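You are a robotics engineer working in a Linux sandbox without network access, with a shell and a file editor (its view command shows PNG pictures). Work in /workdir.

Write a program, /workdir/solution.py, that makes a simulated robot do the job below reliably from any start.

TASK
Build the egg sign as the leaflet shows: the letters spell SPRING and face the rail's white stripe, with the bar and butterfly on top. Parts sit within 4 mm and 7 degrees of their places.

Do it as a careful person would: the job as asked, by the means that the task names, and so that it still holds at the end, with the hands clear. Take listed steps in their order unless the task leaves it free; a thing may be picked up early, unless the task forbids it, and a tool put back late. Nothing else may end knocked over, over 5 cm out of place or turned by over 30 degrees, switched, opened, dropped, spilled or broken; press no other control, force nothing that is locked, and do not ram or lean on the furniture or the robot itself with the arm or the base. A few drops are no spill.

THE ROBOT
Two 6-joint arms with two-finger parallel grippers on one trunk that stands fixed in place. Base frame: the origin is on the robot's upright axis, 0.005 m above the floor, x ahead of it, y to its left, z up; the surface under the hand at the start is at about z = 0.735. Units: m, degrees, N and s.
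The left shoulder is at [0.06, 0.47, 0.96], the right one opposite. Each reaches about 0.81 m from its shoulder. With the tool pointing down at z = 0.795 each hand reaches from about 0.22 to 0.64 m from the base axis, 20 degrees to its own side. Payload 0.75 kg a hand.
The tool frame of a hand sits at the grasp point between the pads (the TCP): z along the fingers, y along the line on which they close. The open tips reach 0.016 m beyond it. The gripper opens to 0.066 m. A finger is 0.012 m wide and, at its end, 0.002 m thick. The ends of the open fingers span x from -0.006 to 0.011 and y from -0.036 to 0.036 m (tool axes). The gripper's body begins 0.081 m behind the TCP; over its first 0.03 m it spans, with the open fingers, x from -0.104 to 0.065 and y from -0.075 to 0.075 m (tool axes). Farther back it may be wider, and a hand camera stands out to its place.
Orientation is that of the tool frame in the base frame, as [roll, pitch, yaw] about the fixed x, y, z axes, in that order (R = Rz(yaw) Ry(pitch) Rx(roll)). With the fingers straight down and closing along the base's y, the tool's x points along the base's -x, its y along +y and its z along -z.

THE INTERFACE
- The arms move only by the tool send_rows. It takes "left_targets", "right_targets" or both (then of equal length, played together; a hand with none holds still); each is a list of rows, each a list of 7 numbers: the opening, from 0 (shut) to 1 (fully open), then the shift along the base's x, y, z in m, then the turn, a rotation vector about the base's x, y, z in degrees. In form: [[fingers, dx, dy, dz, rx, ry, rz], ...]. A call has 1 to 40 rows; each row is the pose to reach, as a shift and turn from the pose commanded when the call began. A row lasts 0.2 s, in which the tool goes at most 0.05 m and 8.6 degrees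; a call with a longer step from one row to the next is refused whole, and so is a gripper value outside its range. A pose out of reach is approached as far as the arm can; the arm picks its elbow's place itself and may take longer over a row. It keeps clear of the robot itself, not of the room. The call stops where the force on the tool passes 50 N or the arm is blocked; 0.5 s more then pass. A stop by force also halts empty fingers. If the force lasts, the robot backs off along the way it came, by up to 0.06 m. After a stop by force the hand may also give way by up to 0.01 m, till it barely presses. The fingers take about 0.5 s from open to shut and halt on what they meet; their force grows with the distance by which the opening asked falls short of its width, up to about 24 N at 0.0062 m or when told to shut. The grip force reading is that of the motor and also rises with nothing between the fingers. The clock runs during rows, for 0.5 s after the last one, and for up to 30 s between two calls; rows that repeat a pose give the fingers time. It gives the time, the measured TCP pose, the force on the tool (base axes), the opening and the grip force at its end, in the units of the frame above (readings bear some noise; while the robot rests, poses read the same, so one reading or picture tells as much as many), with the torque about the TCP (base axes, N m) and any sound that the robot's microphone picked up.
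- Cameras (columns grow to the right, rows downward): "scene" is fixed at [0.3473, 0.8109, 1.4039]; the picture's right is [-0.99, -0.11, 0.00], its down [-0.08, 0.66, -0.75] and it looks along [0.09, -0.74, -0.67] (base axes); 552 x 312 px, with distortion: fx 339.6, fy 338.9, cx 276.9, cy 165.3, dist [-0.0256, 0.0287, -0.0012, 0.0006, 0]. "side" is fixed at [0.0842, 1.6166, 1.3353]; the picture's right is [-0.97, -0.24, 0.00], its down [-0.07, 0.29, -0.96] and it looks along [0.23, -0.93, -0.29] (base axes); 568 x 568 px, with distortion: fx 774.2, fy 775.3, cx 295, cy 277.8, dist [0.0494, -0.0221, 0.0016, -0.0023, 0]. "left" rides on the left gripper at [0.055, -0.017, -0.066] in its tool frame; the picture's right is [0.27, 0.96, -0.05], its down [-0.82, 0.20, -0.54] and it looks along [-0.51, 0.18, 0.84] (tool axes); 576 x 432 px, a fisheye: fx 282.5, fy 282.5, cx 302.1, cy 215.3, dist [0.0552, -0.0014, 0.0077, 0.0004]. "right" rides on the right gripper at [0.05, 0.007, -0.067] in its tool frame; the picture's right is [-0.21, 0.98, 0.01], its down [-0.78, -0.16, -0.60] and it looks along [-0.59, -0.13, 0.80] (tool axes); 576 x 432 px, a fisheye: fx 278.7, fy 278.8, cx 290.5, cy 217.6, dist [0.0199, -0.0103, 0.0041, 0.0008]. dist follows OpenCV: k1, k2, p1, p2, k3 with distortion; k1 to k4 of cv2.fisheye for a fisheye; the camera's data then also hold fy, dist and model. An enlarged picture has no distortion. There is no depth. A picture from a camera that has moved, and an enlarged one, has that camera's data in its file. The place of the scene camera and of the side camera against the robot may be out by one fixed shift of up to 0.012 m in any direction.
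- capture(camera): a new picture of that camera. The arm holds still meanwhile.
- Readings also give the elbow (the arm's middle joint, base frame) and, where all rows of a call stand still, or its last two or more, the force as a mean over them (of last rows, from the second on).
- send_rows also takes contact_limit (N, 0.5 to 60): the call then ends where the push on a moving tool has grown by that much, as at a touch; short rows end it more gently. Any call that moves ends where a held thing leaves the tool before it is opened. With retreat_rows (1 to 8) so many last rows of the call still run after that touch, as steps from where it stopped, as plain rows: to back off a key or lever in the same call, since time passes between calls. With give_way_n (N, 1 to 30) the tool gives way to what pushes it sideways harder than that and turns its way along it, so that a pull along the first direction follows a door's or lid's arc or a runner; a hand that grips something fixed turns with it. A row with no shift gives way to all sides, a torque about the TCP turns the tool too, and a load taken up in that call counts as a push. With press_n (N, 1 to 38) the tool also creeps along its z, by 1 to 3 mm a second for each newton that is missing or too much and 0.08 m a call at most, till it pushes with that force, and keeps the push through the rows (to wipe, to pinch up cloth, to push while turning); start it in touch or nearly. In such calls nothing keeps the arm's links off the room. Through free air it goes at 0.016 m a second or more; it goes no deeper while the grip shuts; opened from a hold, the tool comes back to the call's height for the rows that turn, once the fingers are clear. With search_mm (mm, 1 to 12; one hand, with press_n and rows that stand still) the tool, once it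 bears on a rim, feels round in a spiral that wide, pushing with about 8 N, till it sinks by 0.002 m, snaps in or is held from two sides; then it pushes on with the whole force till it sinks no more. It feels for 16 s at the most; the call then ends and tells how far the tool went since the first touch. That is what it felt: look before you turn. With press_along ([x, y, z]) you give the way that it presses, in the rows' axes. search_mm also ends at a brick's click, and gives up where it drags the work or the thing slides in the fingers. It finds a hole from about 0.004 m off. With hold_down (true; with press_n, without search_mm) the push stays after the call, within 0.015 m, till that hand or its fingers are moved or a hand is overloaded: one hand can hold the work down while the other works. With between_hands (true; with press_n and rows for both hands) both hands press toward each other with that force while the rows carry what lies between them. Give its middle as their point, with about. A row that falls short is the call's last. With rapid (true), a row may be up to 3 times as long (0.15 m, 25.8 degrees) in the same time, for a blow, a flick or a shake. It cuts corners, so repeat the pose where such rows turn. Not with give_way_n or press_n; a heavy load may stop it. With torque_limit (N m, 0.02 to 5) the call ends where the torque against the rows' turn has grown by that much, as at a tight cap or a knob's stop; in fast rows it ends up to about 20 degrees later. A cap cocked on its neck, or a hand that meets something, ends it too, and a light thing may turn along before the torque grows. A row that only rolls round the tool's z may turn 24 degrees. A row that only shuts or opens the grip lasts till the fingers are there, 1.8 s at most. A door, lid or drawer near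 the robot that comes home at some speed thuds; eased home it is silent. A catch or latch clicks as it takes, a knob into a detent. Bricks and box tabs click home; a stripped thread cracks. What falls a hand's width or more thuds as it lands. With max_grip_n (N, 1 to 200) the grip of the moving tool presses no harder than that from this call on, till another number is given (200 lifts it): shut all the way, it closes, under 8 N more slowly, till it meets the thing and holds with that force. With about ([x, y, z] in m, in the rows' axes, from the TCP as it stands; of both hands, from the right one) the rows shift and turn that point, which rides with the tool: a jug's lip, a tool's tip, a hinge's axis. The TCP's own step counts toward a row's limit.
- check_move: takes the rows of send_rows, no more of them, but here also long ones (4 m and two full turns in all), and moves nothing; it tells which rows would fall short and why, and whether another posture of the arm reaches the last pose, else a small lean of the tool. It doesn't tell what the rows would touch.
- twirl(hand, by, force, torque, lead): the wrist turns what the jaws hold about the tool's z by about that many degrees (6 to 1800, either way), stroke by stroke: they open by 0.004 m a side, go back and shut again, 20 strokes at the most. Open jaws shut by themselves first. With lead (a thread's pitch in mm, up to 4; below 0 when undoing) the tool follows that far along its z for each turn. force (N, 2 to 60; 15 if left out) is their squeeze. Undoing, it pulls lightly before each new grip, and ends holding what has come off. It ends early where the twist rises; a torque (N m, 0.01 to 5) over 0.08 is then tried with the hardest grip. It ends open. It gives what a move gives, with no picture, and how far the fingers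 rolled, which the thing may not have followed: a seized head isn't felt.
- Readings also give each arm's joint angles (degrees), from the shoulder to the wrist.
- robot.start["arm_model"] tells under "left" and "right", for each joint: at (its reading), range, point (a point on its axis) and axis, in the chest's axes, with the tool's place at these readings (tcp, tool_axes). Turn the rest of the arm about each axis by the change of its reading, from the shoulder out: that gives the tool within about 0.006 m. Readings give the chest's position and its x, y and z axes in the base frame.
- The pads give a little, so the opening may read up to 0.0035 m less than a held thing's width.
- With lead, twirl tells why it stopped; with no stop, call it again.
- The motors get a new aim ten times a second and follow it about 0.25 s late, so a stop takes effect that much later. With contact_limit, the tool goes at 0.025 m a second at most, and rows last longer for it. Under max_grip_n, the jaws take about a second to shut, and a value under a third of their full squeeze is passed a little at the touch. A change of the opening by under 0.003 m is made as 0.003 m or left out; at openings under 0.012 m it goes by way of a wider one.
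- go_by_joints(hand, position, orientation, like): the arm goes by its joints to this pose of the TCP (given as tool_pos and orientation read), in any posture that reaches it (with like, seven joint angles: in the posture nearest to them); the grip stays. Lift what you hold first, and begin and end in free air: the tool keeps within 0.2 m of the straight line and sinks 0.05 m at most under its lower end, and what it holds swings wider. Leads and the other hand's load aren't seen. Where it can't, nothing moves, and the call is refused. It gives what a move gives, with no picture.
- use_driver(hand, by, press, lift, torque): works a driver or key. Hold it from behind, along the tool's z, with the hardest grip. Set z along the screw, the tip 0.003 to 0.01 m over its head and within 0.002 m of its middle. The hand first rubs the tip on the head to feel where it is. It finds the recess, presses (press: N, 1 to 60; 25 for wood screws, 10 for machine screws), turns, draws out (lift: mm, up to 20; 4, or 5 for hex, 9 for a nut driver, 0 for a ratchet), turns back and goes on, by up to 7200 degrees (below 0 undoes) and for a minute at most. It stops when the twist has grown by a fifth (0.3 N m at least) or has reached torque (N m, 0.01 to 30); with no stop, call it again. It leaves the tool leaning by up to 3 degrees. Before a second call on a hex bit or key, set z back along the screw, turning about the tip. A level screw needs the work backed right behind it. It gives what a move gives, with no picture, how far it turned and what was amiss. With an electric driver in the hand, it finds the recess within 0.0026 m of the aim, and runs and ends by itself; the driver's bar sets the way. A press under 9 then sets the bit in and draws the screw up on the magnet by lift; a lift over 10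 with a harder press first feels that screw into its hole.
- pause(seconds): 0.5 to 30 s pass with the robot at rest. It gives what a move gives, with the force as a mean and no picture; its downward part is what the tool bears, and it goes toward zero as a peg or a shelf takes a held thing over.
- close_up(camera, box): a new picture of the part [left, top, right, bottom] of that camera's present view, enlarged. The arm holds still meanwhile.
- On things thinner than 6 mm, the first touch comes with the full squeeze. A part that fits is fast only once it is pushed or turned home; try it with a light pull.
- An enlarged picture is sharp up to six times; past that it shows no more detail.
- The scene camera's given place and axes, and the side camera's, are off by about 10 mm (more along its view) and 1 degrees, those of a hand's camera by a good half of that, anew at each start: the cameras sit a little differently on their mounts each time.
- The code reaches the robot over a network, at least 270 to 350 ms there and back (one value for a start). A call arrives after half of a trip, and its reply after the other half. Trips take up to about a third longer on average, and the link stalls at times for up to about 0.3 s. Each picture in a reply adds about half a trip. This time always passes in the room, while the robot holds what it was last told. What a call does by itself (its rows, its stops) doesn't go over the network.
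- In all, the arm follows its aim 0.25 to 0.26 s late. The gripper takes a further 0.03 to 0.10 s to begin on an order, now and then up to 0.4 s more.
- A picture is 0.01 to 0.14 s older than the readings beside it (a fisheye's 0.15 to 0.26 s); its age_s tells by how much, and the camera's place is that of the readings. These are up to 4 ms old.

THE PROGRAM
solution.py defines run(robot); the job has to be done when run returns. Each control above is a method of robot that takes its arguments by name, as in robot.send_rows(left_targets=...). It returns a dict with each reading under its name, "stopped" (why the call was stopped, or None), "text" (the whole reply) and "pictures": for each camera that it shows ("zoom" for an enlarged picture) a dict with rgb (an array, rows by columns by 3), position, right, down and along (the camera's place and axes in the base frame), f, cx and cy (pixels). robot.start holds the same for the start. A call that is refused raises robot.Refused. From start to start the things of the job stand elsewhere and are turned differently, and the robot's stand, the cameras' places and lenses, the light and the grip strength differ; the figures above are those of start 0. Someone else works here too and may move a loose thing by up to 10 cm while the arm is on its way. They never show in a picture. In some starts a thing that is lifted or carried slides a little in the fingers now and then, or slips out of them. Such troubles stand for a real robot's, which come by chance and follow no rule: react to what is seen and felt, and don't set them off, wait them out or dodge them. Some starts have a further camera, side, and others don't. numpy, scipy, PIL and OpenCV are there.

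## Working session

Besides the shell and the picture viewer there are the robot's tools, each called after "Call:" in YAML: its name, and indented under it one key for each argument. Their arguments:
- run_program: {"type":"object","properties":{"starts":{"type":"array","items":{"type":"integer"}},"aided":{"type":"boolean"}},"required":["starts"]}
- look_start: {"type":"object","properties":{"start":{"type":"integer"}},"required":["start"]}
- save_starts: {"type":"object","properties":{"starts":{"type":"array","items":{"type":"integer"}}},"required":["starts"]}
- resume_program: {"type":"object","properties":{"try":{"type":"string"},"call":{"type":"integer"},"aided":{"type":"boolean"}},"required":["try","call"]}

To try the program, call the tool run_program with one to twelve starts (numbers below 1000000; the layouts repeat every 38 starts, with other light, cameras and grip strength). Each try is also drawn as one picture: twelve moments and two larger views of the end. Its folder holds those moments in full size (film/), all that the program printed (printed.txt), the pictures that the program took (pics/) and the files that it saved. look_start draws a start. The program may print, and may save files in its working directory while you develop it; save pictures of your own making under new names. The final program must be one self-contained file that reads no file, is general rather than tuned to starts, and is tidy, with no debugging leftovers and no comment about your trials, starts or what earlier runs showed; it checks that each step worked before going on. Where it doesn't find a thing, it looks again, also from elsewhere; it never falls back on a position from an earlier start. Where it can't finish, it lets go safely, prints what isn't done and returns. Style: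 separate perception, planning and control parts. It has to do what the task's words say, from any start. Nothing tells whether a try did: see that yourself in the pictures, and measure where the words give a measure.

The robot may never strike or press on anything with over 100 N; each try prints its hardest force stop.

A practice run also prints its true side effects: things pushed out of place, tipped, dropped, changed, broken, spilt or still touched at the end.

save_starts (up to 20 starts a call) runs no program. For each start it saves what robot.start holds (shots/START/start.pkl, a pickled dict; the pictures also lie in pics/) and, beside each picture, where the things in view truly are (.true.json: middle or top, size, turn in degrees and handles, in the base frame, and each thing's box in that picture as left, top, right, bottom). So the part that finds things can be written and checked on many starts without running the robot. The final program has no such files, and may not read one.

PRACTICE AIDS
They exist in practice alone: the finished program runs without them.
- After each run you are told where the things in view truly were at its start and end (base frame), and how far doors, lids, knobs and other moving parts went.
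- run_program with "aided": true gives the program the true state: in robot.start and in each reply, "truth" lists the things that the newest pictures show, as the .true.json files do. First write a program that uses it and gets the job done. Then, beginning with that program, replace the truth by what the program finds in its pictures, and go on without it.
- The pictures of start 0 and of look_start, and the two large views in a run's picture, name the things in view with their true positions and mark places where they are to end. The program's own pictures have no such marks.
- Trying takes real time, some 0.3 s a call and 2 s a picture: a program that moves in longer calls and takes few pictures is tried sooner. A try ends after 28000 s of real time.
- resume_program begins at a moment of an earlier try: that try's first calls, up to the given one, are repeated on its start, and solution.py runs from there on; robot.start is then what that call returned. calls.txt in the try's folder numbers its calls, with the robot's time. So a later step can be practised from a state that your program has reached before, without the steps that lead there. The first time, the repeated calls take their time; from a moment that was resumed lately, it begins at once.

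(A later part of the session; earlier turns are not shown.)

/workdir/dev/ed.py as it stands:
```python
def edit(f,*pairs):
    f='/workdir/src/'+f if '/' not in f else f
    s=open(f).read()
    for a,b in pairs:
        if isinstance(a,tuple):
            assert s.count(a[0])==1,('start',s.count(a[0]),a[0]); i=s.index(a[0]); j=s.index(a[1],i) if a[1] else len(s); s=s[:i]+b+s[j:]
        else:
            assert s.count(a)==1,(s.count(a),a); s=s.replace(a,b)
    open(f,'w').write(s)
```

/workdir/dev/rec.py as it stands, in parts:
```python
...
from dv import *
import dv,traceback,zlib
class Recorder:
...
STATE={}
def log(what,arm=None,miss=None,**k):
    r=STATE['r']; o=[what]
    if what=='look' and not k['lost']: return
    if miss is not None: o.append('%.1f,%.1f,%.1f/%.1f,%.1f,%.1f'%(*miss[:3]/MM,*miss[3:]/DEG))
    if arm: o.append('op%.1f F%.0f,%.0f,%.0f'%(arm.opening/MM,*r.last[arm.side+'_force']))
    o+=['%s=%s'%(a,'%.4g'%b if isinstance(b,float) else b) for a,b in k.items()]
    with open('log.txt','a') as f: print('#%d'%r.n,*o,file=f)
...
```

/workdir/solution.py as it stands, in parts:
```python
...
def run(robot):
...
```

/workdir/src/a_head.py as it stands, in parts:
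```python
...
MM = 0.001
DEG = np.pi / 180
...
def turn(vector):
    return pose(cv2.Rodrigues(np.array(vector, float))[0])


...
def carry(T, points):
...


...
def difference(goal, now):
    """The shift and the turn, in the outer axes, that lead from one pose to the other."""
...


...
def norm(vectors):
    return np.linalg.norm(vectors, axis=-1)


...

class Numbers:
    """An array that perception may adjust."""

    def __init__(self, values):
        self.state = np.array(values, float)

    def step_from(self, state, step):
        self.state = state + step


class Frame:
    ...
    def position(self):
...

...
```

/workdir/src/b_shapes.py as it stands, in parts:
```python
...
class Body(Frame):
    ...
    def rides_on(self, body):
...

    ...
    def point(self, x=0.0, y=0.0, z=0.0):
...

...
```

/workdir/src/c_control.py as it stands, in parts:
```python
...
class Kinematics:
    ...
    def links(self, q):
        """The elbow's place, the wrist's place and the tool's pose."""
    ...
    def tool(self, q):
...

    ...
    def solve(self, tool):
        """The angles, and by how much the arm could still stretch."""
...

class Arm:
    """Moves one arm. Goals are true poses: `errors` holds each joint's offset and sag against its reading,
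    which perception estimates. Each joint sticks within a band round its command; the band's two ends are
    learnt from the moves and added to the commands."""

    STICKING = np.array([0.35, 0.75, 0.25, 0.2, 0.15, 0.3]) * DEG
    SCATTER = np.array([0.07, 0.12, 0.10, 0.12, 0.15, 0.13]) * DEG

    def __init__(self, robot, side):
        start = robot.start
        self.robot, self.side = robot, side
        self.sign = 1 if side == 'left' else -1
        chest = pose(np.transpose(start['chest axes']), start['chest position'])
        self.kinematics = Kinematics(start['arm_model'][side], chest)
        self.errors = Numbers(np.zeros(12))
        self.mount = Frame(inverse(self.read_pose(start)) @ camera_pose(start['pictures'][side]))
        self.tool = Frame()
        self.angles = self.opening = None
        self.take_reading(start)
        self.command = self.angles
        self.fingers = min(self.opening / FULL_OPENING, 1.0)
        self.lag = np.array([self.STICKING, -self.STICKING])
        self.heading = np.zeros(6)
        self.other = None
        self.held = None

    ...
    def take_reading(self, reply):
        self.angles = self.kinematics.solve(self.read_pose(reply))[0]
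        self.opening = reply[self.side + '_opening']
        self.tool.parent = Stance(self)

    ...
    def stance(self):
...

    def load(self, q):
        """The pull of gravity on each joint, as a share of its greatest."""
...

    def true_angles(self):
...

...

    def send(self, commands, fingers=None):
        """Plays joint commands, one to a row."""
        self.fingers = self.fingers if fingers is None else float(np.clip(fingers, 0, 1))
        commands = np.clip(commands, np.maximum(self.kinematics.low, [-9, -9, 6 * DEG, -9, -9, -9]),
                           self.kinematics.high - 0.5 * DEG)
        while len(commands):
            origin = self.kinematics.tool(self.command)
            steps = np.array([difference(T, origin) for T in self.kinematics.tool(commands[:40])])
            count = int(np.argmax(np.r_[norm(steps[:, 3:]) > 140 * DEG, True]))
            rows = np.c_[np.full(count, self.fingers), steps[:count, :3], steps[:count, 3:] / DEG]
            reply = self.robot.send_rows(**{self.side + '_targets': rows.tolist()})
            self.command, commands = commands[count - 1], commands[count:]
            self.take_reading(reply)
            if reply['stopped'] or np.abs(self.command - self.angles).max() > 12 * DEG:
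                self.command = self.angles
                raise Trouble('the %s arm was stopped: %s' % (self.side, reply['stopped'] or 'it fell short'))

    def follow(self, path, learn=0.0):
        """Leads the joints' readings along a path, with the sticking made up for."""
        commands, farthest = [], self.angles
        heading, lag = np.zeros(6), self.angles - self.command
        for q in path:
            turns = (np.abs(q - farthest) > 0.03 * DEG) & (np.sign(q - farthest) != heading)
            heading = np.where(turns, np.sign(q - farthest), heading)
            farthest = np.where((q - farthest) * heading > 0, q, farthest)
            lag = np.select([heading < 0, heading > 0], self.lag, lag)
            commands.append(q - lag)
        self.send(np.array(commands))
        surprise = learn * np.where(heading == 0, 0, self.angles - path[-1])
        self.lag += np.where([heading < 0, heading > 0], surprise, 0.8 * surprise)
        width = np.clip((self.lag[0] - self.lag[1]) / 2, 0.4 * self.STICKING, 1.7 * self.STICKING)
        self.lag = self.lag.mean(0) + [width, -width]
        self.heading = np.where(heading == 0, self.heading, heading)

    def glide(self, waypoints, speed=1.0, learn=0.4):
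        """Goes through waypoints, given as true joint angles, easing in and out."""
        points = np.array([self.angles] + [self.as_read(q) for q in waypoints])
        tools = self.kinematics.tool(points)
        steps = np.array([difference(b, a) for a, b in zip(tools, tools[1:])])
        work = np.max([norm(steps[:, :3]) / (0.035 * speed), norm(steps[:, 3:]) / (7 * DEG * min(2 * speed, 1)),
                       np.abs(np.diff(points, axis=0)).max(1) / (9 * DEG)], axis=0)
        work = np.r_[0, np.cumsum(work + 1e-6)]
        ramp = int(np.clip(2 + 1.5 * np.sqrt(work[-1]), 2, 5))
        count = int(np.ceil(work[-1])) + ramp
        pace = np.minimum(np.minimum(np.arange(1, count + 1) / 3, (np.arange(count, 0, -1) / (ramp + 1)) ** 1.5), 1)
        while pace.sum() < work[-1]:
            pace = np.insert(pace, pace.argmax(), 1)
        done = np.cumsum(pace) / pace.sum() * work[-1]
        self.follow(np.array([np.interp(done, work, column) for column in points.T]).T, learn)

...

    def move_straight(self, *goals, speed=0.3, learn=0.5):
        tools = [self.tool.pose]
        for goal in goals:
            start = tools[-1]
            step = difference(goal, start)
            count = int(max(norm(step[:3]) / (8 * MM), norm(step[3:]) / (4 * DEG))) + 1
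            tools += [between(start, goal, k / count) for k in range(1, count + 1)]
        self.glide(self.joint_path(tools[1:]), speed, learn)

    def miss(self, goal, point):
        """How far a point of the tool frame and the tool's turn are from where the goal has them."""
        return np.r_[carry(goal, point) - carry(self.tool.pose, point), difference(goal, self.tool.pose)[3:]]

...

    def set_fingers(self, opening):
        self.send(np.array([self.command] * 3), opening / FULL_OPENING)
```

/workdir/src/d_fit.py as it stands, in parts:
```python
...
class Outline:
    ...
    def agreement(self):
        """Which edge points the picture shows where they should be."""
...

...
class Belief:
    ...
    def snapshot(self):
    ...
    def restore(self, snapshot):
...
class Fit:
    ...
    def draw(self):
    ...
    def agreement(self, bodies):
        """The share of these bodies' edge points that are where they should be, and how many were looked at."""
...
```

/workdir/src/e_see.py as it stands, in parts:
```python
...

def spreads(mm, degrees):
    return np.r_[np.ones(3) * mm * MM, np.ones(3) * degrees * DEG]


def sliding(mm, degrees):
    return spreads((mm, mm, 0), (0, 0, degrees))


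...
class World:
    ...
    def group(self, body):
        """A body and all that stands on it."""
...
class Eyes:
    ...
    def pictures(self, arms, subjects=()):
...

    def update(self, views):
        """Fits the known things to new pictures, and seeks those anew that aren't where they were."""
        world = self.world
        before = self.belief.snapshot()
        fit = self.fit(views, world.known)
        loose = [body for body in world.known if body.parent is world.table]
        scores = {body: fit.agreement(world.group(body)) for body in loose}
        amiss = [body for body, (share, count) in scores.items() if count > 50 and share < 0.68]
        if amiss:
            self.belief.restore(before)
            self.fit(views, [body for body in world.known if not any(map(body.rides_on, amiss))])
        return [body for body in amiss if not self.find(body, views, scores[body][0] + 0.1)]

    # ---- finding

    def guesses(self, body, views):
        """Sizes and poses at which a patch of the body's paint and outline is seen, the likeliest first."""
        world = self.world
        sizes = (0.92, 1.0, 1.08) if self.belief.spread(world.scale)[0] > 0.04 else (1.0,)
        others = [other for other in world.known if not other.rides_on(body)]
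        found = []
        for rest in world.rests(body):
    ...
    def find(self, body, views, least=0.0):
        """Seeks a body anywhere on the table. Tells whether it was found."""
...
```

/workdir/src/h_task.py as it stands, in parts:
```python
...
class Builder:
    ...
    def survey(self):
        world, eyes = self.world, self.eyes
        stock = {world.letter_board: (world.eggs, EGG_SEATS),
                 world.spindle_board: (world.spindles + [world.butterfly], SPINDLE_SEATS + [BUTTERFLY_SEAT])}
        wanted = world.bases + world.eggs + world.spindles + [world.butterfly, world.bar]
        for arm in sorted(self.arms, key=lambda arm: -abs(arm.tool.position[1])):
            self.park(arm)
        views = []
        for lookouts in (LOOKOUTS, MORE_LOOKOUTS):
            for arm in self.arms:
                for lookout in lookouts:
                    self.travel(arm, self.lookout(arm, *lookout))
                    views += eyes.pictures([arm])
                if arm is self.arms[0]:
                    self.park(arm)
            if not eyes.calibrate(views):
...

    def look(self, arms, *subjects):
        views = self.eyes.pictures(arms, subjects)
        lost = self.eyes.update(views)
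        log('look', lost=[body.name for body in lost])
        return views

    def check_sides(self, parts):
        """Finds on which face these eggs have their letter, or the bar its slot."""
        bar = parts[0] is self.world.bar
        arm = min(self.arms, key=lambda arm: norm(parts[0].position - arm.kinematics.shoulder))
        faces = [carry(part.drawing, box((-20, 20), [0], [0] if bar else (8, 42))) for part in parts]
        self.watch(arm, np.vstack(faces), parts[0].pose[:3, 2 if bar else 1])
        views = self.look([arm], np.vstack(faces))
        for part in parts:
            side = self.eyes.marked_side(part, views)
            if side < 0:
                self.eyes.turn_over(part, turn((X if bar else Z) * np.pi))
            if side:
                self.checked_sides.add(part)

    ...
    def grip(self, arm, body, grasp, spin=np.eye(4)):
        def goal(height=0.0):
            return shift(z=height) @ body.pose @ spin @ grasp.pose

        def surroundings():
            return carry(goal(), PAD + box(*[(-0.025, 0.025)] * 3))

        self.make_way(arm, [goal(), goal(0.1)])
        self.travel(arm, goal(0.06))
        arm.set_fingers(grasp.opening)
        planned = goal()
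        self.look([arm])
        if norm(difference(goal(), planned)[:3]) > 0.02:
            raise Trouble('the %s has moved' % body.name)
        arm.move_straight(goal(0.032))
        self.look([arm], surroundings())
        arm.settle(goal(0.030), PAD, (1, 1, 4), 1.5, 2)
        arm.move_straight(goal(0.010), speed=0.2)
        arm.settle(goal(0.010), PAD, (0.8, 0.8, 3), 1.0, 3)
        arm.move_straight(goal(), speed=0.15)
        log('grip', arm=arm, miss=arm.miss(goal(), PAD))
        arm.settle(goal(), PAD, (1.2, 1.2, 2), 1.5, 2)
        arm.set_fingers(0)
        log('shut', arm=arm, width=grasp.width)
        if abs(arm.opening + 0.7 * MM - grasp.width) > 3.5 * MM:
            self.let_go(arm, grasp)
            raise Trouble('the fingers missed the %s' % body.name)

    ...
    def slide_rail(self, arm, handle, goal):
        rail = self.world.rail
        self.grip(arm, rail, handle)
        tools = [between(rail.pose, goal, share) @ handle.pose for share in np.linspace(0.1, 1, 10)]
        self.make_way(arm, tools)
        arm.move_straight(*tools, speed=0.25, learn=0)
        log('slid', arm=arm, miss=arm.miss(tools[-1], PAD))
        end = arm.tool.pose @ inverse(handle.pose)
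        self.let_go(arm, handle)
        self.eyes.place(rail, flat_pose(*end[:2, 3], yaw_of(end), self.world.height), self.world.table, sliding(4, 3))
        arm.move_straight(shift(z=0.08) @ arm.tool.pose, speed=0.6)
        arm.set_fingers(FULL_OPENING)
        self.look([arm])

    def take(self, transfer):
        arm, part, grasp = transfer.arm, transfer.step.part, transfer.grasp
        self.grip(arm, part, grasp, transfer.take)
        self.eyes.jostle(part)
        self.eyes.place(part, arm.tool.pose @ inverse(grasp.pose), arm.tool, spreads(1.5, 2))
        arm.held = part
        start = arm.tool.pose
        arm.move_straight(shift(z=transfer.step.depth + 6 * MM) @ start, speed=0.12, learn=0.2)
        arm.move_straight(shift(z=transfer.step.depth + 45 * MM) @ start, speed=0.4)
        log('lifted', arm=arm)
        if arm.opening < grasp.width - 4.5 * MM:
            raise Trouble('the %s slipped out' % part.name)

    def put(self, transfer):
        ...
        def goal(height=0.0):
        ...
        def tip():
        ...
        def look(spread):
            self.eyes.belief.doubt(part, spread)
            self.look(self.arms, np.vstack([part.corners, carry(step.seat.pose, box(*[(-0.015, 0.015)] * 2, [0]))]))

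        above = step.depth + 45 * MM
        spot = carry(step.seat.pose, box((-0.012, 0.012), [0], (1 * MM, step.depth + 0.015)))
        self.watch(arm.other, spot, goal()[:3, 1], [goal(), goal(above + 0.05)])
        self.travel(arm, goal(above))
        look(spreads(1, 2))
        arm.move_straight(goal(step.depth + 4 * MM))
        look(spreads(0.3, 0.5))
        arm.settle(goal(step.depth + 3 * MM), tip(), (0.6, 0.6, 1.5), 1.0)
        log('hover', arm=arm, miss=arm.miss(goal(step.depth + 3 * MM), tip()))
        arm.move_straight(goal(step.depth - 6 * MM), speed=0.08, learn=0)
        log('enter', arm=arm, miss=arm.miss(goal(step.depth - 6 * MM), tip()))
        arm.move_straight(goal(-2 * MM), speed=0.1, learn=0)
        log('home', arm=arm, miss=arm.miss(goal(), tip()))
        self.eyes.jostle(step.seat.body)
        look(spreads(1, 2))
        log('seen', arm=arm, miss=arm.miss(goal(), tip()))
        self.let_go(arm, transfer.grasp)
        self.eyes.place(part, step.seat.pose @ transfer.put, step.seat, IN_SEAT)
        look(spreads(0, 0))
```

View /workdir/dev/m.png

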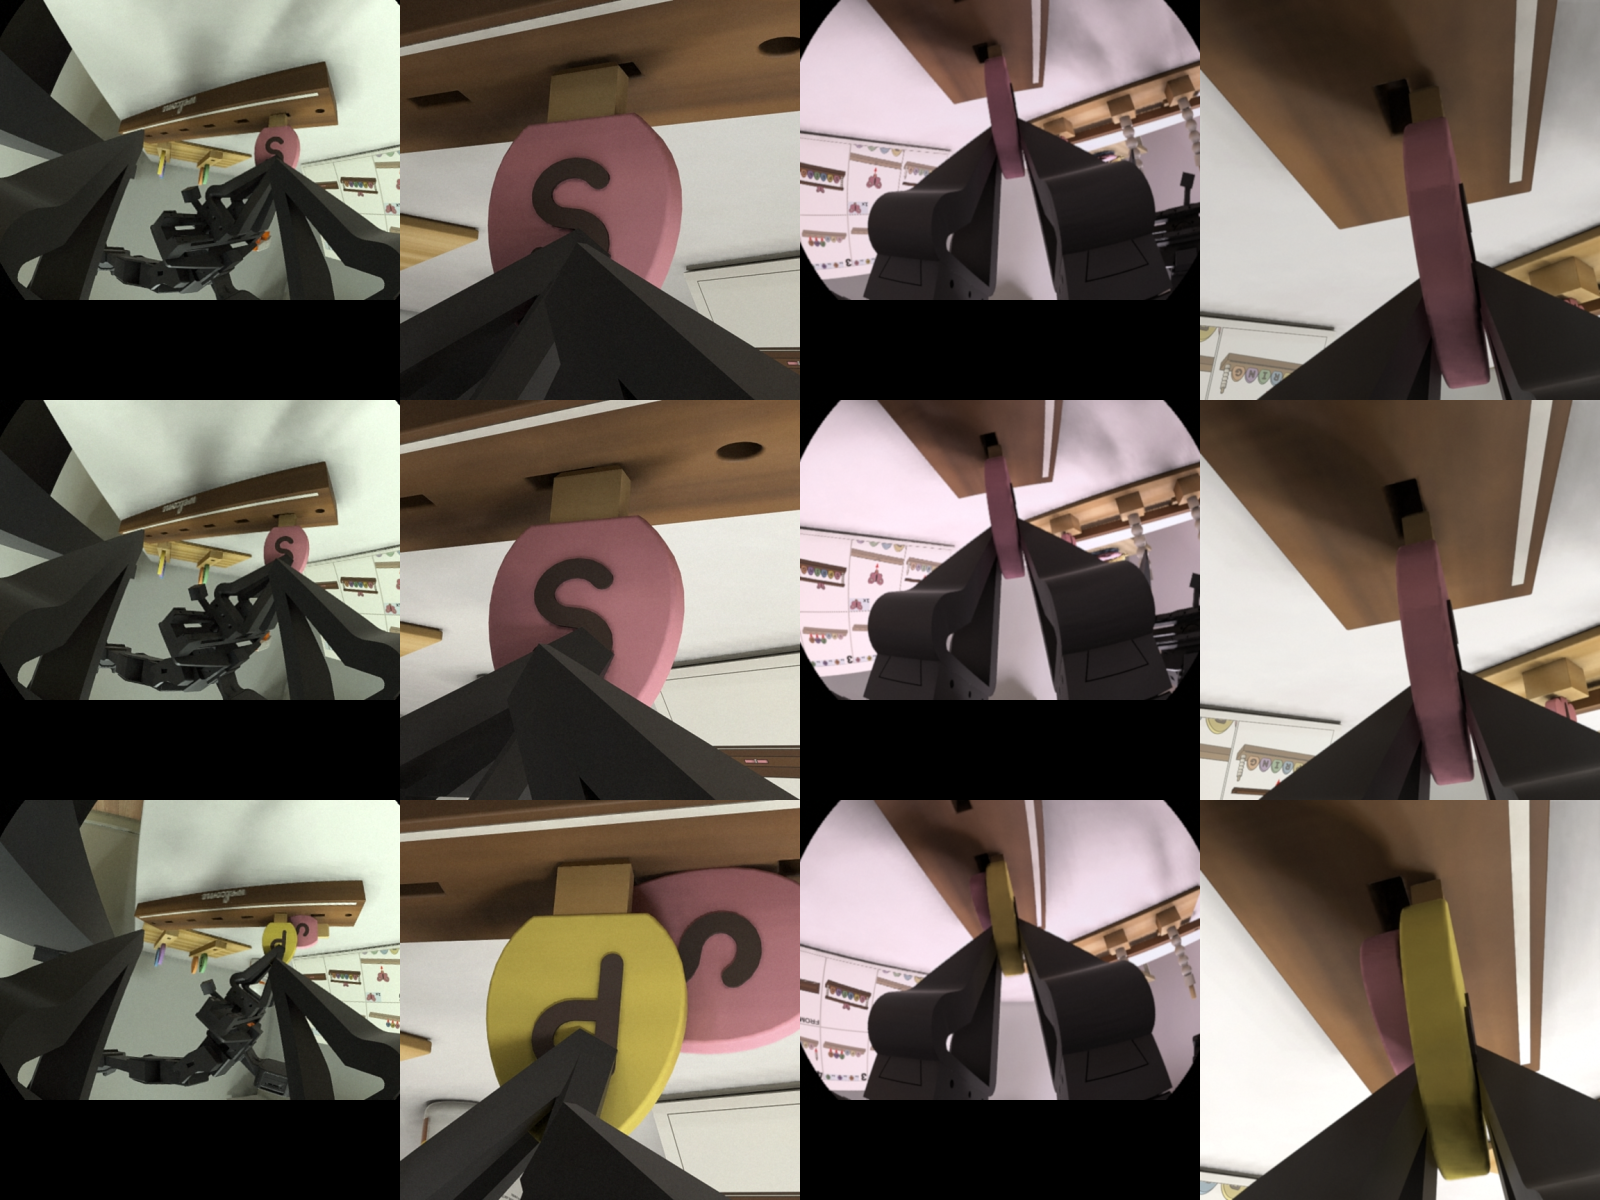

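```bash
cd /workdir/dev && export OMP_NUM_THREADS=1 && cat >> rec.py <<'E'
class Exact:
    Refused=RuntimeError
    def __init__(s,f): s.log=pickle.load(open(f,'rb')); s.start=s.log[0][2]; s.i=0
    def __getattr__(s,name):
        def f(**k):
            s.i+=1; n,kk,o=s.log[s.i]; assert n==name,(s.i,n,name); return o
        return f
MOVES=[]
_follow=dv.Arm.follow; _send=dv.Arm.send
def _f(self,path,learn=0.0): self._want=path[-1]; _follow(self,path,learn)
def _s(self,commands,fingers=None,**k):
    m=dict(side=self.side,q0=self.angles,c0=self.command,c=np.array(commands),want=self.__dict__.pop('_want',None),held=self.held is not None,lag=self.lag.copy())
    try: return _send(self,commands,fingers,**k)
    finally: m.update(q=self.angles,n=STATE['r'].n,F=STATE['r'].last[self.side+'_force'],M=STATE['r'].last[self.side+'_moment']); MOVES.append(m)
dv.Arm.follow=_f; dv.Arm.send=_s
Recorder.save=lambda s:(pickle.dump(s.log,open('rec.pkl','wb')),pickle.dump(MOVES,open('moves.pkl','wb')))
E
cat > replay.py <<'E'
import sys,os,pickle; sys.path.insert(0,'/workdir'); import solution,rec
d='/workdir/runs/'+sys.argv[1]; os.system('rm -rf /tmp/rp; mkdir /tmp/rp'); os.chdir('/tmp/rp'); rec.Recorder.save=lambda s:pickle.dump(rec.MOVES,open('moves.pkl','wb'))
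solution.run(rec.Exact(d+'/rec.pkl'))
E
python replay.py 013_start0; cp /tmp/rp/moves.pkl ../runs/013_start0/; cat > mv.py <<'E'
import pickle,sys,numpy as np
M=pickle.load(open('/workdir/runs/'+sys.argv[1]+'/moves.pkl','rb')); D=np.pi/180
f=lambda v,w=5,p=2:' '.join('%*.*f'%(w,p,x) for x in v/D)
for m in M:
    if m['side'][0]==sys.argv[2] and int(sys.argv[3])<=m['n']<=int(sys.argv[4]) and m['want'] is not None: print('%3d %2d'%(m['n'],len(m['c'])),'want',f(m['want']-m['q0'],6),'|err',f(m['q']-m['want']),'|lag',f(m['q']-m['c'][-1]))
E
python mv.py 013_start0 r 45 122
```

```text
73 74
 46 35 want -67.44  33.08 -51.05 120.76  -6.63 -244.22 |err -0.60  0.63  0.15 -0.59  0.76  1.11 |lag -0.19 -0.11 -0.38 -0.72  2.15  1.08
 49  7 want   0.81   2.77   0.26   2.86  -2.95  -5.13 |err -0.61  0.24  0.18 -0.75  0.92  0.99 |lag -0.94 -0.25 -0.88 -1.12  2.61  1.40
 52  4 want   0.57   0.00   0.00   1.14  -1.18  -1.37 |err -0.15  0.01  0.08 -0.35  0.14  0.34 |lag -0.78 -0.24 -0.79 -1.10  2.29  1.25
 53  4 want   0.00   0.00   0.00   0.87   0.00  -0.91 |err  0.00  0.03 -0.09 -0.66  0.03  0.43 |lag -0.78 -0.21 -0.89 -1.61  2.33  1.54
 54  7 want   0.19   2.57  -0.07   1.76  -1.43  -2.66 |err -0.00 -0.03  0.48 -0.34  0.28  0.67 |lag -0.73 -0.40  0.08 -1.70  2.52  2.04
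 55  4 want   0.00   0.00  -0.66   0.00   0.00  -0.29 |err  0.03  0.05  0.30  0.20 -0.20 -0.17 |lag -0.70 -0.34  0.14 -1.49  2.31  1.52
 56  4 want   0.00   0.00   0.00   0.33  -0.28  -0.39 |err -0.05  0.21 -0.31 -0.10  0.03  0.24 |lag -0.75 -0.13 -0.18 -1.62  2.40  1.83
 57  4 want   0.00   0.00   0.00  -0.20   0.36   0.00 |err -0.00 -0.01 -0.03  0.01  0.37 -0.97 |lag -0.76 -0.14 -0.21 -1.06  2.44  0.87
 58  6 want   0.03   1.13   0.27   1.29  -1.31  -0.79 |err -0.03  0.04  0.01  0.39 -0.27 -0.71 |lag -0.76 -0.34 -0.62 -1.19  2.30  1.02
 59  4 want   0.00   0.00   0.00  -0.25   0.32   0.48 |err  0.05  0.19 -0.07 -0.58 -0.08  0.90 |lag -0.71 -0.15 -0.70 -1.48  2.11  1.33
 60  4 want   0.00  -0.21   0.00   0.28   0.00  -0.45 |err -0.01  0.20  0.05  0.42  0.12 -0.47 |lag -0.73  0.91 -0.65 -1.24  2.23  1.34
 62 11 want   0.00  -2.82  -0.14  -2.46   1.59   3.52 |err  0.06  0.23  0.13  0.15 -0.15  0.07 |lag -0.67  1.06  0.15 -0.90  1.99  0.81
 63  7 want  -0.06  -5.08  -1.12  -4.43   3.56   6.32 |err  0.00  0.55 -0.31  0.20  0.20 -0.10 |lag -0.16  1.43 -0.26 -0.82  2.31  0.65
 65 18 want  37.63  34.36 -65.65 -59.49  -6.85 114.92 |err  0.11 -0.69  2.35  2.95 -2.91 -2.69 |lag -0.63 -0.69  2.24  2.03 -0.46 -1.98
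 70  8 want  -0.15   2.49   1.99  -3.17  -3.14   3.09 |err  0.17 -0.71  2.21  1.84 -2.65 -1.69 |lag  0.05 -0.99  2.23  2.10 -1.31 -2.06
 75  4 want   0.00   0.00   0.00  -3.10   0.27   2.80 |err -0.12  0.33 -0.21  1.11 -0.50 -1.19 |lag -0.07 -0.66  2.02  2.23 -0.48 -2.33
 76  4 want   0.00   0.00  -0.82  -0.33   1.60   0.63 |err  0.03 -0.07  0.85  0.21 -1.15 -0.32 |lag -0.04 -0.73  2.56  1.92 -1.43 -2.10
 77  4 want   0.00   0.00  -0.67  -0.41   0.99   0.52 |err -0.04  0.07  0.36  0.25 -0.21 -0.47 |lag -0.08 -0.66  2.59  2.08 -1.18 -2.43
 78  4 want   0.00   0.00  -0.53   0.00   0.36   0.25 |err -0.00  0.04  0.16  0.01 -0.13 -0.28 |lag -0.09 -0.62  2.60  2.09 -1.22 -2.49
 79  7 want  -0.05   1.13  -0.88   0.24  -0.02   0.12 |err  0.07 -0.71  0.40 -0.01 -0.16  0.93 |lag  0.03 -1.34  2.94  1.27 -1.38 -1.43
 80 10 want  -0.07   1.75  -0.34  -0.20  -0.94  -0.67 |err -0.01 -0.78 -1.11  0.26  0.20 -0.85 |lag -0.04 -1.42  1.43  2.23 -0.61 -2.19
 87  8 want   0.00  -3.31  -2.17   0.81   5.45  -1.02 |err  0.04  0.77 -0.94  0.31  0.50  0.11 |lag -0.21  1.42  1.60  1.60 -0.67 -1.23
 92 16 want -22.81 -53.64  89.70  49.27  -7.08 -95.30 |err -0.27 -0.44 -2.21 -1.43  3.10  1.58 |lag -0.31  0.59 -0.80  0.01  2.49  0.29
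 95  8 want   0.28   4.93   3.23   7.66  -7.08  -8.66 |err -0.33 -0.04 -1.27 -1.78  2.37  1.23 |lag -1.04 -0.51 -0.75 -0.86  2.98  0.50
 98  4 want   0.22   0.48   0.71   0.49  -1.55   0.00 |err -0.28 -0.24 -0.41 -0.40  0.94 -0.51 |lag -1.16 -0.73 -0.47 -0.29  2.61 -0.00
 99  8 want   0.33   3.53   1.35   6.88  -3.95  -6.74 |err -0.08 -0.12 -0.63 -2.45  0.86  2.60 |lag -1.12 -0.75 -0.91 -2.55  3.04  2.43
100  7 want   0.08   1.86   0.82   5.51  -1.94  -6.06 |err -0.05 -0.12  0.17 -0.33 -0.15  0.05 |lag -1.14 -0.81 -0.39 -1.53  2.42  1.05
101  4 want   0.00   0.00   0.00   0.82   0.00  -0.47 |err  0.01  0.03 -0.02 -0.86  0.09  0.34 |lag -1.13 -0.78 -0.41 -2.21  2.51  1.36
102  4 want   0.00   0.00   0.00   0.85   0.00  -0.37 |err  0.04 -0.03  0.16 -0.26 -0.21  0.60 |lag -1.09 -0.81 -0.25 -2.08  2.30  1.81
104 11 want   0.00  -3.60  -0.48  -6.29   2.35   7.13 |err  0.13 -0.63 -0.22  0.36  0.37  0.16 |lag -0.92 -0.00  0.13 -0.92  2.37  0.67
105  7 want  -0.13  -5.47  -1.48  -9.62   4.96  10.74 |err -0.22 -0.17  0.03  1.58  0.57 -1.37 |lag -0.68  0.33  0.35  0.37  2.65 -0.83
107 16 want  23.42  44.78 -77.13 -49.64  13.79  95.43 |err  0.50  0.32  1.69  2.03 -2.73 -1.79 |lag -0.70 -0.60  2.02  1.53 -0.37 -1.87
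112  8 want  -0.37   2.52   0.82  -2.71  -2.06   3.80 |err  0.40 -0.23  1.64  1.29 -2.90 -0.86 |lag -0.01 -1.03  1.74  1.52 -1.06 -1.58
117  4 want   0.00   0.00  -0.72  -3.04   1.82   2.27 |err -0.03  0.03  0.59  0.85 -1.22 -0.40 |lag -0.05 -1.00  2.19  1.66 -1.04 -1.50
118  4 want   0.00   0.00  -0.65  -0.68   1.29   0.36 |err  0.00  0.03  0.53  0.02 -0.67 -0.11 |lag -0.04 -0.97  2.49  1.29 -1.22 -1.43
119  4 want   0.00   0.00  -0.60   0.00   0.73   0.00 |err -0.01 -0.00  0.59  0.08 -0.53 -0.06 |lag -0.06 -0.97  2.87  1.37 -1.49 -1.49
120  4 want   0.00   0.00  -0.61   0.00   0.55   0.00 |err  0.03  0.02  0.09 -0.12 -0.04  0.09 |lag -0.03 -0.94  2.71  1.24 -1.31 -1.40
121  7 want  -0.32   0.92  -0.24   1.12  -0.62  -0.83 |err  0.13 -0.32 -0.45  0.76 -0.19 -0.49 |lag -0.08 -1.23  2.22  1.36 -0.98 -0.85
122 11 want  -0.13   1.29   0.72  -0.92  -1.05   0.70 |err  0.16 -1.30 -0.25  0.53 -0.50 -0.29 |lag -0.05 -2.21  1.56  1.81 -1.28 -1.67
```

```bash
cd /workdir/dev && export OMP_NUM_THREADS=1 && cat > t11.py <<'E'
from rec import *
from scipy.optimize import least_squares
d='../runs/'+sys.argv[1]; M=pickle.load(open(d+'/moves.pkl','rb')); b=Builder(Exact(d+'/rec.pkl')); skip=eval(sys.argv[2]) if len(sys.argv)>2 else []
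for arm in b.arms:
    K=arm.kinematics; R=[]; h=np.zeros(6)
    for m in M:
        if m['side']!=arm.side: continue
        c=np.r_[[m['c0']],m['c']]; big=np.abs(m['q']-m['q0'])>.6*DEG
        last=np.sign(c[-1]-c[-3]); ok=big&(last==np.sign(m['q']-m['q0']))
        if m['n'] not in skip and m['want'] is not None: R.append((K.tool(c[-1]),m['q'],last,ok,arm.load(m['q']),m['n'],len(c)))
    T,q,s,ok,L,N,n=map(np.array,zip(*R))
    def res(x,full=False):
        TT=T.copy(); TT[:,:3,3]+=x[:3]*MM; TT=TT@turn(x[3:6]*DEG); r=(q-K.solve(TT)[0])/DEG+s*(x[6:12]+x[24:30]*abs(L))-L*x[12:18]-x[18:24]
        return r if full else np.r_[r[ok],x[12:18]*.1,x[18:24]*3,x[24:]*.1]
    x=least_squares(res,np.zeros(30),loss='soft_l1',f_scale=.15).x; r=res(x,True)
    print(arm.side,'dp',x[:3],'dR',x[3:6],'\n band',x[6:12],'\n band/load',x[24:],'\n sag',x[12:18],'\n bias',x[18:24],'\n rms',np.array([r[ok[:,j],j].std() for j in range(6)]),ok.sum(0))
E
python t11.py 013_start0 "[39,79,80,121,122,163,164,207,208]"
```

```text
left dp [ 0.143 -0.188  8.223] dR [ 0.875 -0.892 -0.027] 
 band [ 0.475 -0.214  1.124  0.238  0.101  0.227] 
 band/load [-0.     1.124 -1.134 -0.198 -0.276  0.   ] 
 sag [ 0.     1.527  0.692  0.567 -0.142  0.   ] 
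 bias [-0.003  0.012 -0.    -0.011 -0.027  0.   ] 
 rms [0.128 0.165 0.333 0.263 0.252 0.263] [12 23 20 16 28 22]
right dp [0.586 0.705 9.947] dR [-1.136 -1.01   0.106] 
 band [ 0.413 -0.175  0.678  0.15   0.072  0.313] 
 band/load [ 0.     1.087 -0.466 -0.215 -0.138  0.   ] 
 sag [-0.     1.34   0.994  0.88   0.2    0.   ] 
 bias [ 0.018 -0.016 -0.007 -0.055 -0.027  0.   ] 
 rms [0.127 0.168 0.223 0.271 0.201 0.342] [13 35 30 38 40 37]
```

```bash
cd /workdir && export OMP_NUM_THREADS=1 && python - <<'E'
import sys; sys.path.insert(0,'dev')
from ed import edit
edit('c_control.py',
(('class Arm:','    def __init__(self, robot, side):'),'''class Friction:
    """Tells how far each joint comes to rest from its command: it sags under its load and sticks within a band.
    The terms (offset, sag per load, band, band per load) are learnt from the moves, by a Kalman filter to each joint."""

    TERMS = np.array([(0, 0, 0.4, 0), (0, 1.4, 0.1, 0.75), (0, 0.8, 0.2, 0.1), (0, 0.6, 0.15, 0), (0, 0.1, 0.1, 0),
                      (0, 0, 0.3, 0)]) * DEG
    SCATTER = np.array([0.07, 0.12, 0.10, 0.12, 0.15, 0.13]) * DEG

    def __init__(self):
        self.terms = self.TERMS.copy()
        self.covariance = np.tile(np.diag((np.array([0.15, 0.4, 0.15, 0.15]) * DEG) ** 2), (6, 1, 1))

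    @staticmethod
    def factors(load, heading):
        return np.c_[np.ones(6), load, -heading, -heading * np.abs(load)]

    def lag(self, load, heading):
        return (self.terms * self.factors(load, heading)).sum(1)

    def learn(self, load, heading, lag, travel):
        drift = np.diag((np.array([0.1, 0, 0.06, 0]) * DEG) ** 2)
        for joint in np.flatnonzero(heading):
            factors = self.factors(load, heading)[joint]
            covariance = self.covariance[joint] + drift * min(0.15 + travel[joint] / (5 * DEG), 1)
            gain = covariance @ factors / (factors @ covariance @ factors + self.SCATTER[joint] ** 2)
            self.terms[joint] += gain * np.clip(lag[joint] - self.terms[joint] @ factors, -0.7 * DEG, 0.7 * DEG)
            self.covariance[joint] = covariance - np.outer(gain, factors @ covariance)


class Arm:
    """Moves one arm. Goals are true poses: `errors` holds each joint's offset and sag against its reading,
    which perception estimates."""

'''),
("""        self.angles = self.opening = None
""","""        self.angles = self.joint_readings = self.opening = None
"""),
("""        self.lag = np.array([self.STICKING, -self.STICKING])
""","""        self.command_known = False
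        self.friction = Friction()
"""),
("""        self.opening = reply[self.side + '_opening']
""","""        self.joint_readings = list(reply[self.side + '_joint angles'])
        self.opening = reply[self.side + '_opening']
"""),
("""    def send(self, commands, fingers=None):""",'''    def synchronise(self):
        """Rows count from the commanded pose, which can't be read; a move by joints, in free air, sets it."""
        command = self.angles - self.friction.lag(self.stance.load, np.zeros(6))
        tool = self.kinematics.tool(command)
        orientation = Rotation.from_matrix(tool[:3, :3]).as_euler('xyz', degrees=True)
        self.take_reading(self.robot.go_by_joints(hand=self.side, position=tool[:3, 3].tolist(),
                                                  orientation=orientation.tolist(), like=self.joint_readings))
        self.command, self.command_known = command, True

    def send(self, commands, fingers=None):'''),
("""                self.command = self.angles
                raise""","""                self.command, self.command_known = self.angles, False
                raise"""),
(('    def follow(self, path, learn=0.0):','    def glide('),'''    def follow(self, path, free=True):
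        """Leads the joints' readings along a path, with the friction made up for. Moves in free air teach it."""
        commands, farthest = [], self.angles
        heading, lag = np.zeros(6), self.angles - self.command
        for q in path:
            turns = (np.abs(q - farthest) > 0.03 * DEG) & (np.sign(q - farthest) != heading)
            heading = np.where(turns, np.sign(q - farthest), heading)
            farthest = np.where((q - farthest) * heading > 0, q, farthest)
            lag = np.where(heading == 0, lag, self.friction.lag(self.load(q), heading))
            commands.append(q - lag)
        travel = np.abs(path[-1] - self.angles)
        self.send(np.array(commands))
        if free:
            self.friction.learn(self.stance.load, heading, self.angles - self.command, travel)
        self.heading = np.where(heading == 0, self.heading, heading)

'''),
("def glide(self, waypoints, speed=1.0, learn=0.4):","def glide(self, waypoints, speed=1.0, free=True):"),
("for column in points.T]).T, learn)","for column in points.T]).T, free)"),
("speed=0.3, learn=0.5):","speed=0.3, free=True):"),("speed, learn)","speed, free)"),
(('    def miss(self, goal, point):','    def set_fingers'),'''    def nudge(self, step, free=True):
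        self.follow([self.angles + step * share for share in (0.3, 0.7, 0.93, 1)], free)

    def miss(self, goal, point, q=None):
        """How far a point of the tool frame and the tool's turn are from where the goal has them."""
        tool = self.tool.pose if q is None else self.kinematics.tool(q) @ self.stance.state
        return np.r_[carry(goal, point) - carry(tool, point), difference(goal, tool)[3:]]

    def effects(self, point):
        """How a point of the tool frame and the tool's turn change with each joint."""
        q = self.true_angles()
        elbow, wrist, tool = self.kinematics.links(q)
        axes = self.kinematics.axes(q)
        origins = np.array([self.kinematics.shoulder] * 2 + [elbow] + [wrist] * 3)
        return np.c_[np.cross(axes, carry(tool, point) - origins), axes].T

    def dip(self, rise, point):
        """The step of the shoulder alone that raises the point. The other joints stay stuck, so its way is exact."""
        return np.eye(6)[1] * rise / self.effects(point)[2, 1]

    def trim(self, miss, effects):
        """One small step, by just those joints whose move gains more than their scatter costs."""
        options = []
        for used in itertools.product((0, 1), repeat=6):
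            some = effects * used
            step = np.linalg.solve(some.T @ some + np.eye(6) / (4 * DEG) ** 2, some.T @ miss)
            scatter = Friction.SCATTER * np.where(np.sign(step) == self.heading, 0.7, 1.1)
            if np.abs(step).max() > 0.04 * DEG:
                options.append((norm(miss - effects @ step) ** 2 + ((some * scatter) ** 2).sum(), step))
        if options:
            self.nudge(min(options, key=lambda option: option[0])[1])

    def settle(self, goal, point, mm, degrees, tries, before_dip=False):
        """Trims until the point is within these tolerances, or would be after a dip. Gives what is still amiss."""
        weights = 1 / spreads(mm, degrees)
        for tries_left in range(tries, -1, -1):
            miss, effects = self.miss(goal, point), self.effects(point)
            if before_dip:
                miss = self.miss(goal, point, self.true_angles() + self.dip(miss[2], point))
                effects = effects - np.outer(effects[:, 1], effects[2] / effects[2, 1])
            if not tries_left or np.abs(miss * weights).max() < 1:
                return miss
            self.trim(miss * weights, effects * weights[:, None])

    def relax(self):
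        """Takes the push out of the arm where it stands."""
        ends = np.sort([self.friction.lag(self.stance.load, np.full(6, side)) for side in (-0.6, 0.6)], axis=0)
        self.send(np.linspace(self.command, self.angles - np.clip(self.angles - self.command, *ends), 3)[1:])

'''))
edit('e_see.py',(("def spreads(mm, degrees):","def sliding"),""))
edit('a_head.py',("class Numbers:","""def spreads(mm, degrees):
    return np.r_[np.ones(3) * mm * MM, np.ones(3) * degrees * DEG]


class Numbers:"""))
edit('e_see.py',(('    def update(self, views):','    # ---- finding'),'''    def update(self, views, wanted):
        """Fits the known things to new pictures. Those of the wanted ones that aren't where they were are sought
        anew; gives those that weren't found."""
        world = self.world
        before = self.belief.snapshot()
        fit = self.fit(views, world.known)
        scores = {body: fit.agreement(world.group(body)) for body in world.known if body.carrier is None}
        log('scores', **{body.name[:3]: '%.0f/%d' % (100 * share, count) for body, (share, count) in scores.items() if count})
        amiss = [body for body, (share, count) in scores.items() if count > 0 and share < 0.68]
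        if amiss:
            self.belief.restore(before)
            self.fit(views, [body for body in world.known if not any(map(body.rides_on, amiss))])
        return [body for body in amiss if any(other.rides_on(body) for other in wanted) and scores[body][1] > 40
                and not (body.parent is world.table and self.find(body, views, scores[body][0] + 0.1))]

'''))
edit('h_task.py',
("""        for arm in sorted(self.arms, key=lambda arm: -abs(arm.tool.position[1])):
""","""        for arm in sorted(self.arms, key=lambda arm: -abs(arm.tool.position[1])):
            arm.synchronise()
"""),
(("    def look(self, arms, *subjects):","    def check_sides"),'''    def look(self, arms, wanted, *close_ups):
        views = self.eyes.pictures(arms, close_ups)
        lost = self.eyes.update(views, wanted)
        log('look', lost=[body.name for body in lost], views=views, known=self.world.known)
        return views

'''),
("self.look([arm], np.vstack(faces))","self.look([arm], parts, np.vstack(faces))"),
("""        planned = goal()
        self.look([arm])""","""        planned = goal()
        self.look([arm], [body])"""),
("self.look([arm], surroundings())","self.look([arm], [body], surroundings())"),
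("speed=0.25, learn=0)","speed=0.25, free=False)"),
("""        self.look([arm])
""","""        self.look([arm], [rail])
"""),
("speed=0.12, learn=0.2)","speed=0.12, free=False)"),
("self.look(self.arms, np.vstack(","self.look(self.arms, [part, step.seat.body], np.vstack("),
(("        arm.move_straight(goal(step.depth + 4 * MM))","        log('home'"),'''        arm.move_straight(goal(step.depth + 6 * MM))
        arm.settle(goal(step.depth - 1 * MM), tip(), 1.5, 1.0, 2, before_dip=True)
        for attempt in range(4):
            look(spreads(0.3, 0.5))
            mouth = goal(step.depth - 1 * MM)
            miss = arm.settle(mouth, tip(), 0.4, 1.0, 8, before_dip=True)
            log('hover', arm=arm, miss=miss, height=-arm.miss(mouth, tip())[2] / MM)
            arm.nudge(arm.dip(arm.miss(mouth, tip())[2] - 3.5 * MM, tip()), free=False)
            log('enter', arm=arm, miss=arm.miss(mouth, tip()))
            if arm.miss(mouth, tip())[2] > 0.5 * MM:
                break
            look(spreads(0.3, 0.5))
            log('blocked', arm=arm, miss=arm.miss(goal(step.depth - 1 * MM), tip()))
            arm.nudge(arm.dip(5 * MM, tip()), free=False)
        arm.move_straight(goal(-2 * MM), speed=0.1, free=False)
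'''))
edit('/workdir/dev/rec.py',("def _f(self,path,learn=0.0): self._want=path[-1]; _follow(self,path,learn)","def _f(self,path,free=True): self._want=path[-1]; _follow(self,path,free); MOVES[-1].update(free=free,heading=self.heading)"),
("    if what=='look' and not k['lost']: return\n","""    if what=='look':
        os.makedirs('ov',exist_ok=True); kn=k.pop('known'); V=k.pop('views')
        for i,v in enumerate(V): cv2.imwrite('ov/%03d.jpg'%(r.n-len(V)+1+i),draw(v,kn))
        if not k['lost']: return
"""),("import dv,traceback,zlib","import dv,traceback,os"))
E
```

```text
(no output)
```

Call:
run_program:
  starts: [0,5]
  aided: true

```text
start 0: the program ran to its end; ended at 1 s after 1 calls; force stops 0; side effects: none; picture: runs/014_start0/film.png
truly, at the start (base frame, m): slotted sign rail middle [0.473, 0.08, 0.749], turned -149.0 degrees; top bar middle [0.44, 0.433, 0.759], turned 170.0 degrees; wooden butterfly middle [0.534, 0.336, 0.788], turned -99.0 degrees; beaded spindle middle [0.334, 0.367, 0.815], turned -84.0 degrees; beaded spindle middle [0.429, 0.352, 0.815], turned 118.0 degrees; letter egg middle [0.447, -0.198, 0.783], turned -91.0 degrees; letter egg middle [0.319, -0.195, 0.783], turned -96.0 degrees; letter egg middle [0.316, -0.352, 0.783], turned -91.0 degrees; letter egg middle [0.445, -0.277, 0.783], turned -91.0 degrees; letter egg middle [0.317, -0.274, 0.783], turned 89.0 degrees; letter egg middle [0.443, -0.356, 0.783], turned 89.0 degrees; letter board middle [0.392, -0.276, 0.748], turned -91.0 degrees; spindle board middle [0.456, 0.386, 0.751], turned -99.0 degrees; spray bottle middle [0.668, -0.303, 0.87], turned -35.0 degrees
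truly, at the end (base frame, m): slotted sign rail middle [0.473, 0.08, 0.749], turned -149.0 degrees; top bar middle [0.44, 0.433, 0.759], turned 170.0 degrees; wooden butterfly middle [0.534, 0.336, 0.788], turned -99.0 degrees; beaded spindle middle [0.334, 0.367, 0.815], turned -84.0 degrees; beaded spindle middle [0.429, 0.352, 0.815], turned 118.0 degrees; letter egg middle [0.447, -0.198, 0.783], turned -91.0 degrees; letter egg middle [0.319, -0.195, 0.783], turned -96.0 degrees; letter egg middle [0.316, -0.352, 0.783], turned -91.0 degrees; letter egg middle [0.445, -0.277, 0.783], turned -91.0 degrees; letter egg middle [0.317, -0.274, 0.783], turned 89.0 degrees; letter egg middle [0.443, -0.356, 0.783], turned 89.0 degrees; letter board middle [0.392, -0.276, 0.748], turned -91.0 degrees; spindle board middle [0.456, 0.386, 0.751], turned -99.0 degrees; spray bottle middle [0.668, -0.303, 0.87], turned -35.0 degrees
Traceback (most recent call last):
  File "solution.py", line 6, in run
    b.survey(); log(report(b.world,r.truth))
    ~~~~~~~~^^
  File "/workdir/src/h_task.py", line 48, in survey
    self.park(arm)
    ~~~~~~~~~^^^^^
  File "/workdir/src/h_task.py", line 30, in park
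    arm.glide(self.room.route(arm, goal)[0])
    ~~~~~~~~~^^^^^^^^^^^^^^^^^^^^^^^^^^^^^^^
  File "/workdir/src/c_control.py", line 272, in glide
    self.follow(np.array([np.interp(done, work, column) for column in points.T]).T, free)
    ~~~~~~~~~~~^^^^^^^^^^^^^^^^^^^^^^^^^^^^^^^^^^^^^^^^^^^^^^^^^^^^^^^^^^^^^^^^^^^^^^^^^^
  File "/workdir/dev/rec.py", line 64, in _f
    def _f(self,path,free=True): self._want=path[-1]; _follow(self,path,free); MOVES[-1].update(free=free,heading=self.heading)
                                                      ~~~~~~~^^^^^^^^^^^^^^^^
  File "/workdir/src/c_control.py", line 253, in follow
    self.send(np.array(commands))
    ~~~~~~~~~^^^^^^^^^^^^^^^^^^^^
  File "/workdir/dev/rec.py", line 66, in _s
    m=dict(side=self.side,q0=self.angles,c0=self.command,c=np.array(commands),want=self.__dict__.pop('_want',None),held=self.held is not None,lag=self.lag.copy())
                                                                                                                                                  ^^^^^^^^
AttributeError: 'Arm' object has no attribute 'lag'
1 1

start 5: the program ran to its end; ended at 1 s after 1 calls; force stops 0; side effects: none; picture: runs/014_start5/film.png
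truly, at the start (base frame, m): slotted sign rail middle [0.412, -0.042, 0.758], turned 98.0 degrees; top bar middle [0.484, 0.307, 0.765], turned 170.0 degrees; wooden butterfly middle [0.528, 0.215, 0.794], turned 94.0 degrees; beaded spindle middle [0.342, 0.202, 0.819], turned 138.0 degrees; beaded spindle middle [0.43, 0.208, 0.819], turned 73.0 degrees; letter egg middle [0.342, -0.442, 0.79], turned -89.0 degrees; letter egg middle [0.339, -0.297, 0.79], turned -89.0 degrees; letter egg middle [0.46, -0.439, 0.79], turned 91.0 degrees; letter egg middle [0.34, -0.37, 0.79], turned -89.0 degrees; letter egg middle [0.456, -0.294, 0.79], turned 91.0 degrees; letter egg middle [0.458, -0.367, 0.79], turned -87.0 degrees; letter board middle [0.409, -0.368, 0.758], turned -89.0 degrees; spindle board middle [0.447, 0.244, 0.761], turned -86.0 degrees; spray bottle middle [0.704, -0.422, 0.88], turned 65.0 degrees
truly, at the end (base frame, m): slotted sign rail middle [0.412, -0.042, 0.758], turned 98.0 degrees; top bar middle [0.484, 0.307, 0.765], turned 170.0 degrees; wooden butterfly middle [0.528, 0.215, 0.794], turned 94.0 degrees; beaded spindle middle [0.342, 0.202, 0.819], turned 138.0 degrees; beaded spindle middle [0.43, 0.208, 0.819], turned 73.0 degrees; letter egg middle [0.342, -0.442, 0.79], turned -89.0 degrees; letter egg middle [0.339, -0.297, 0.79], turned -89.0 degrees; letter egg middle [0.46, -0.439, 0.79], turned 91.0 degrees; letter egg middle [0.34, -0.37, 0.79], turned -89.0 degrees; letter egg middle [0.456, -0.294, 0.79], turned 91.0 degrees; letter egg middle [0.458, -0.367, 0.79], turned -87.0 degrees; letter board middle [0.409, -0.368, 0.758], turned -89.0 degrees; spindle board middle [0.447, 0.244, 0.761], turned -86.0 degrees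; spray bottle middle [0.704, -0.422, 0.88], turned 65.0 degrees
Traceback (most recent call last):
  File "solution.py", line 6, in run
    b.survey(); log(report(b.world,r.truth))
    ~~~~~~~~^^
  File "/workdir/src/h_task.py", line 48, in survey
    self.park(arm)
    ~~~~~~~~~^^^^^
  File "/workdir/src/h_task.py", line 30, in park
    arm.glide(self.room.route(arm, goal)[0])
    ~~~~~~~~~^^^^^^^^^^^^^^^^^^^^^^^^^^^^^^^
  File "/workdir/src/c_control.py", line 272, in glide
    self.follow(np.array([np.interp(done, work, column) for column in points.T]).T, free)
    ~~~~~~~~~~~^^^^^^^^^^^^^^^^^^^^^^^^^^^^^^^^^^^^^^^^^^^^^^^^^^^^^^^^^^^^^^^^^^^^^^^^^^
  File "/workdir/dev/rec.py", line 64, in _f
    def _f(self,path,free=True): self._want=path[-1]; _follow(self,path,free); MOVES[-1].update(free=free,heading=self.heading)
                                                      ~~~~~~~^^^^^^^^^^^^^^^^
  File "/workdir/src/c_control.py", line 253, in follow
    self.send(np.array(commands))
    ~~~~~~~~~^^^^^^^^^^^^^^^^^^^^
  File "/workdir/dev/rec.py", line 66, in _s
    m=dict(side=self.side,q0=self.angles,c0=self.command,c=np.array(commands),want=self.__dict__.pop('_want',None),held=self.held is not None,lag=self.lag.copy())
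                                                                                                                                                  ^^^^^^^^
AttributeError: 'Arm' object has no attribute 'lag'
1 1
```

```bash
cd /workdir; for d in $(ls -d runs/* | tail -2); do echo $d; grep -v 'shut\|lifted' $d/log.txt; done
```

```text
runs/014_start0
runs/014_start5grep: runs/014_start0/log.txt: No such file or directory
grep: runs/014_start5/log.txt: No such file or directory
```

```bash
cd /workdir && sed -i 's/,lag=self.lag.copy())/)/' dev/rec.py && grep -c "self.lag" dev/rec.py src/*.py; python -c "import pyflakes" ; python -c "import mujoco"
```

```text
dev/rec.py:0
src/a_head.py:0
src/b_shapes.py:0
src/c_control.py:0
src/d_fit.py:0
src/e_see.py:0
src/f_room.py:0
src/g_plan.py:0
src/h_task.py:0
Traceback (most recent call last):
  File "<string>", line 1, in <module>
    import pyflakes
ModuleNotFoundError: No module named 'pyflakes'
```

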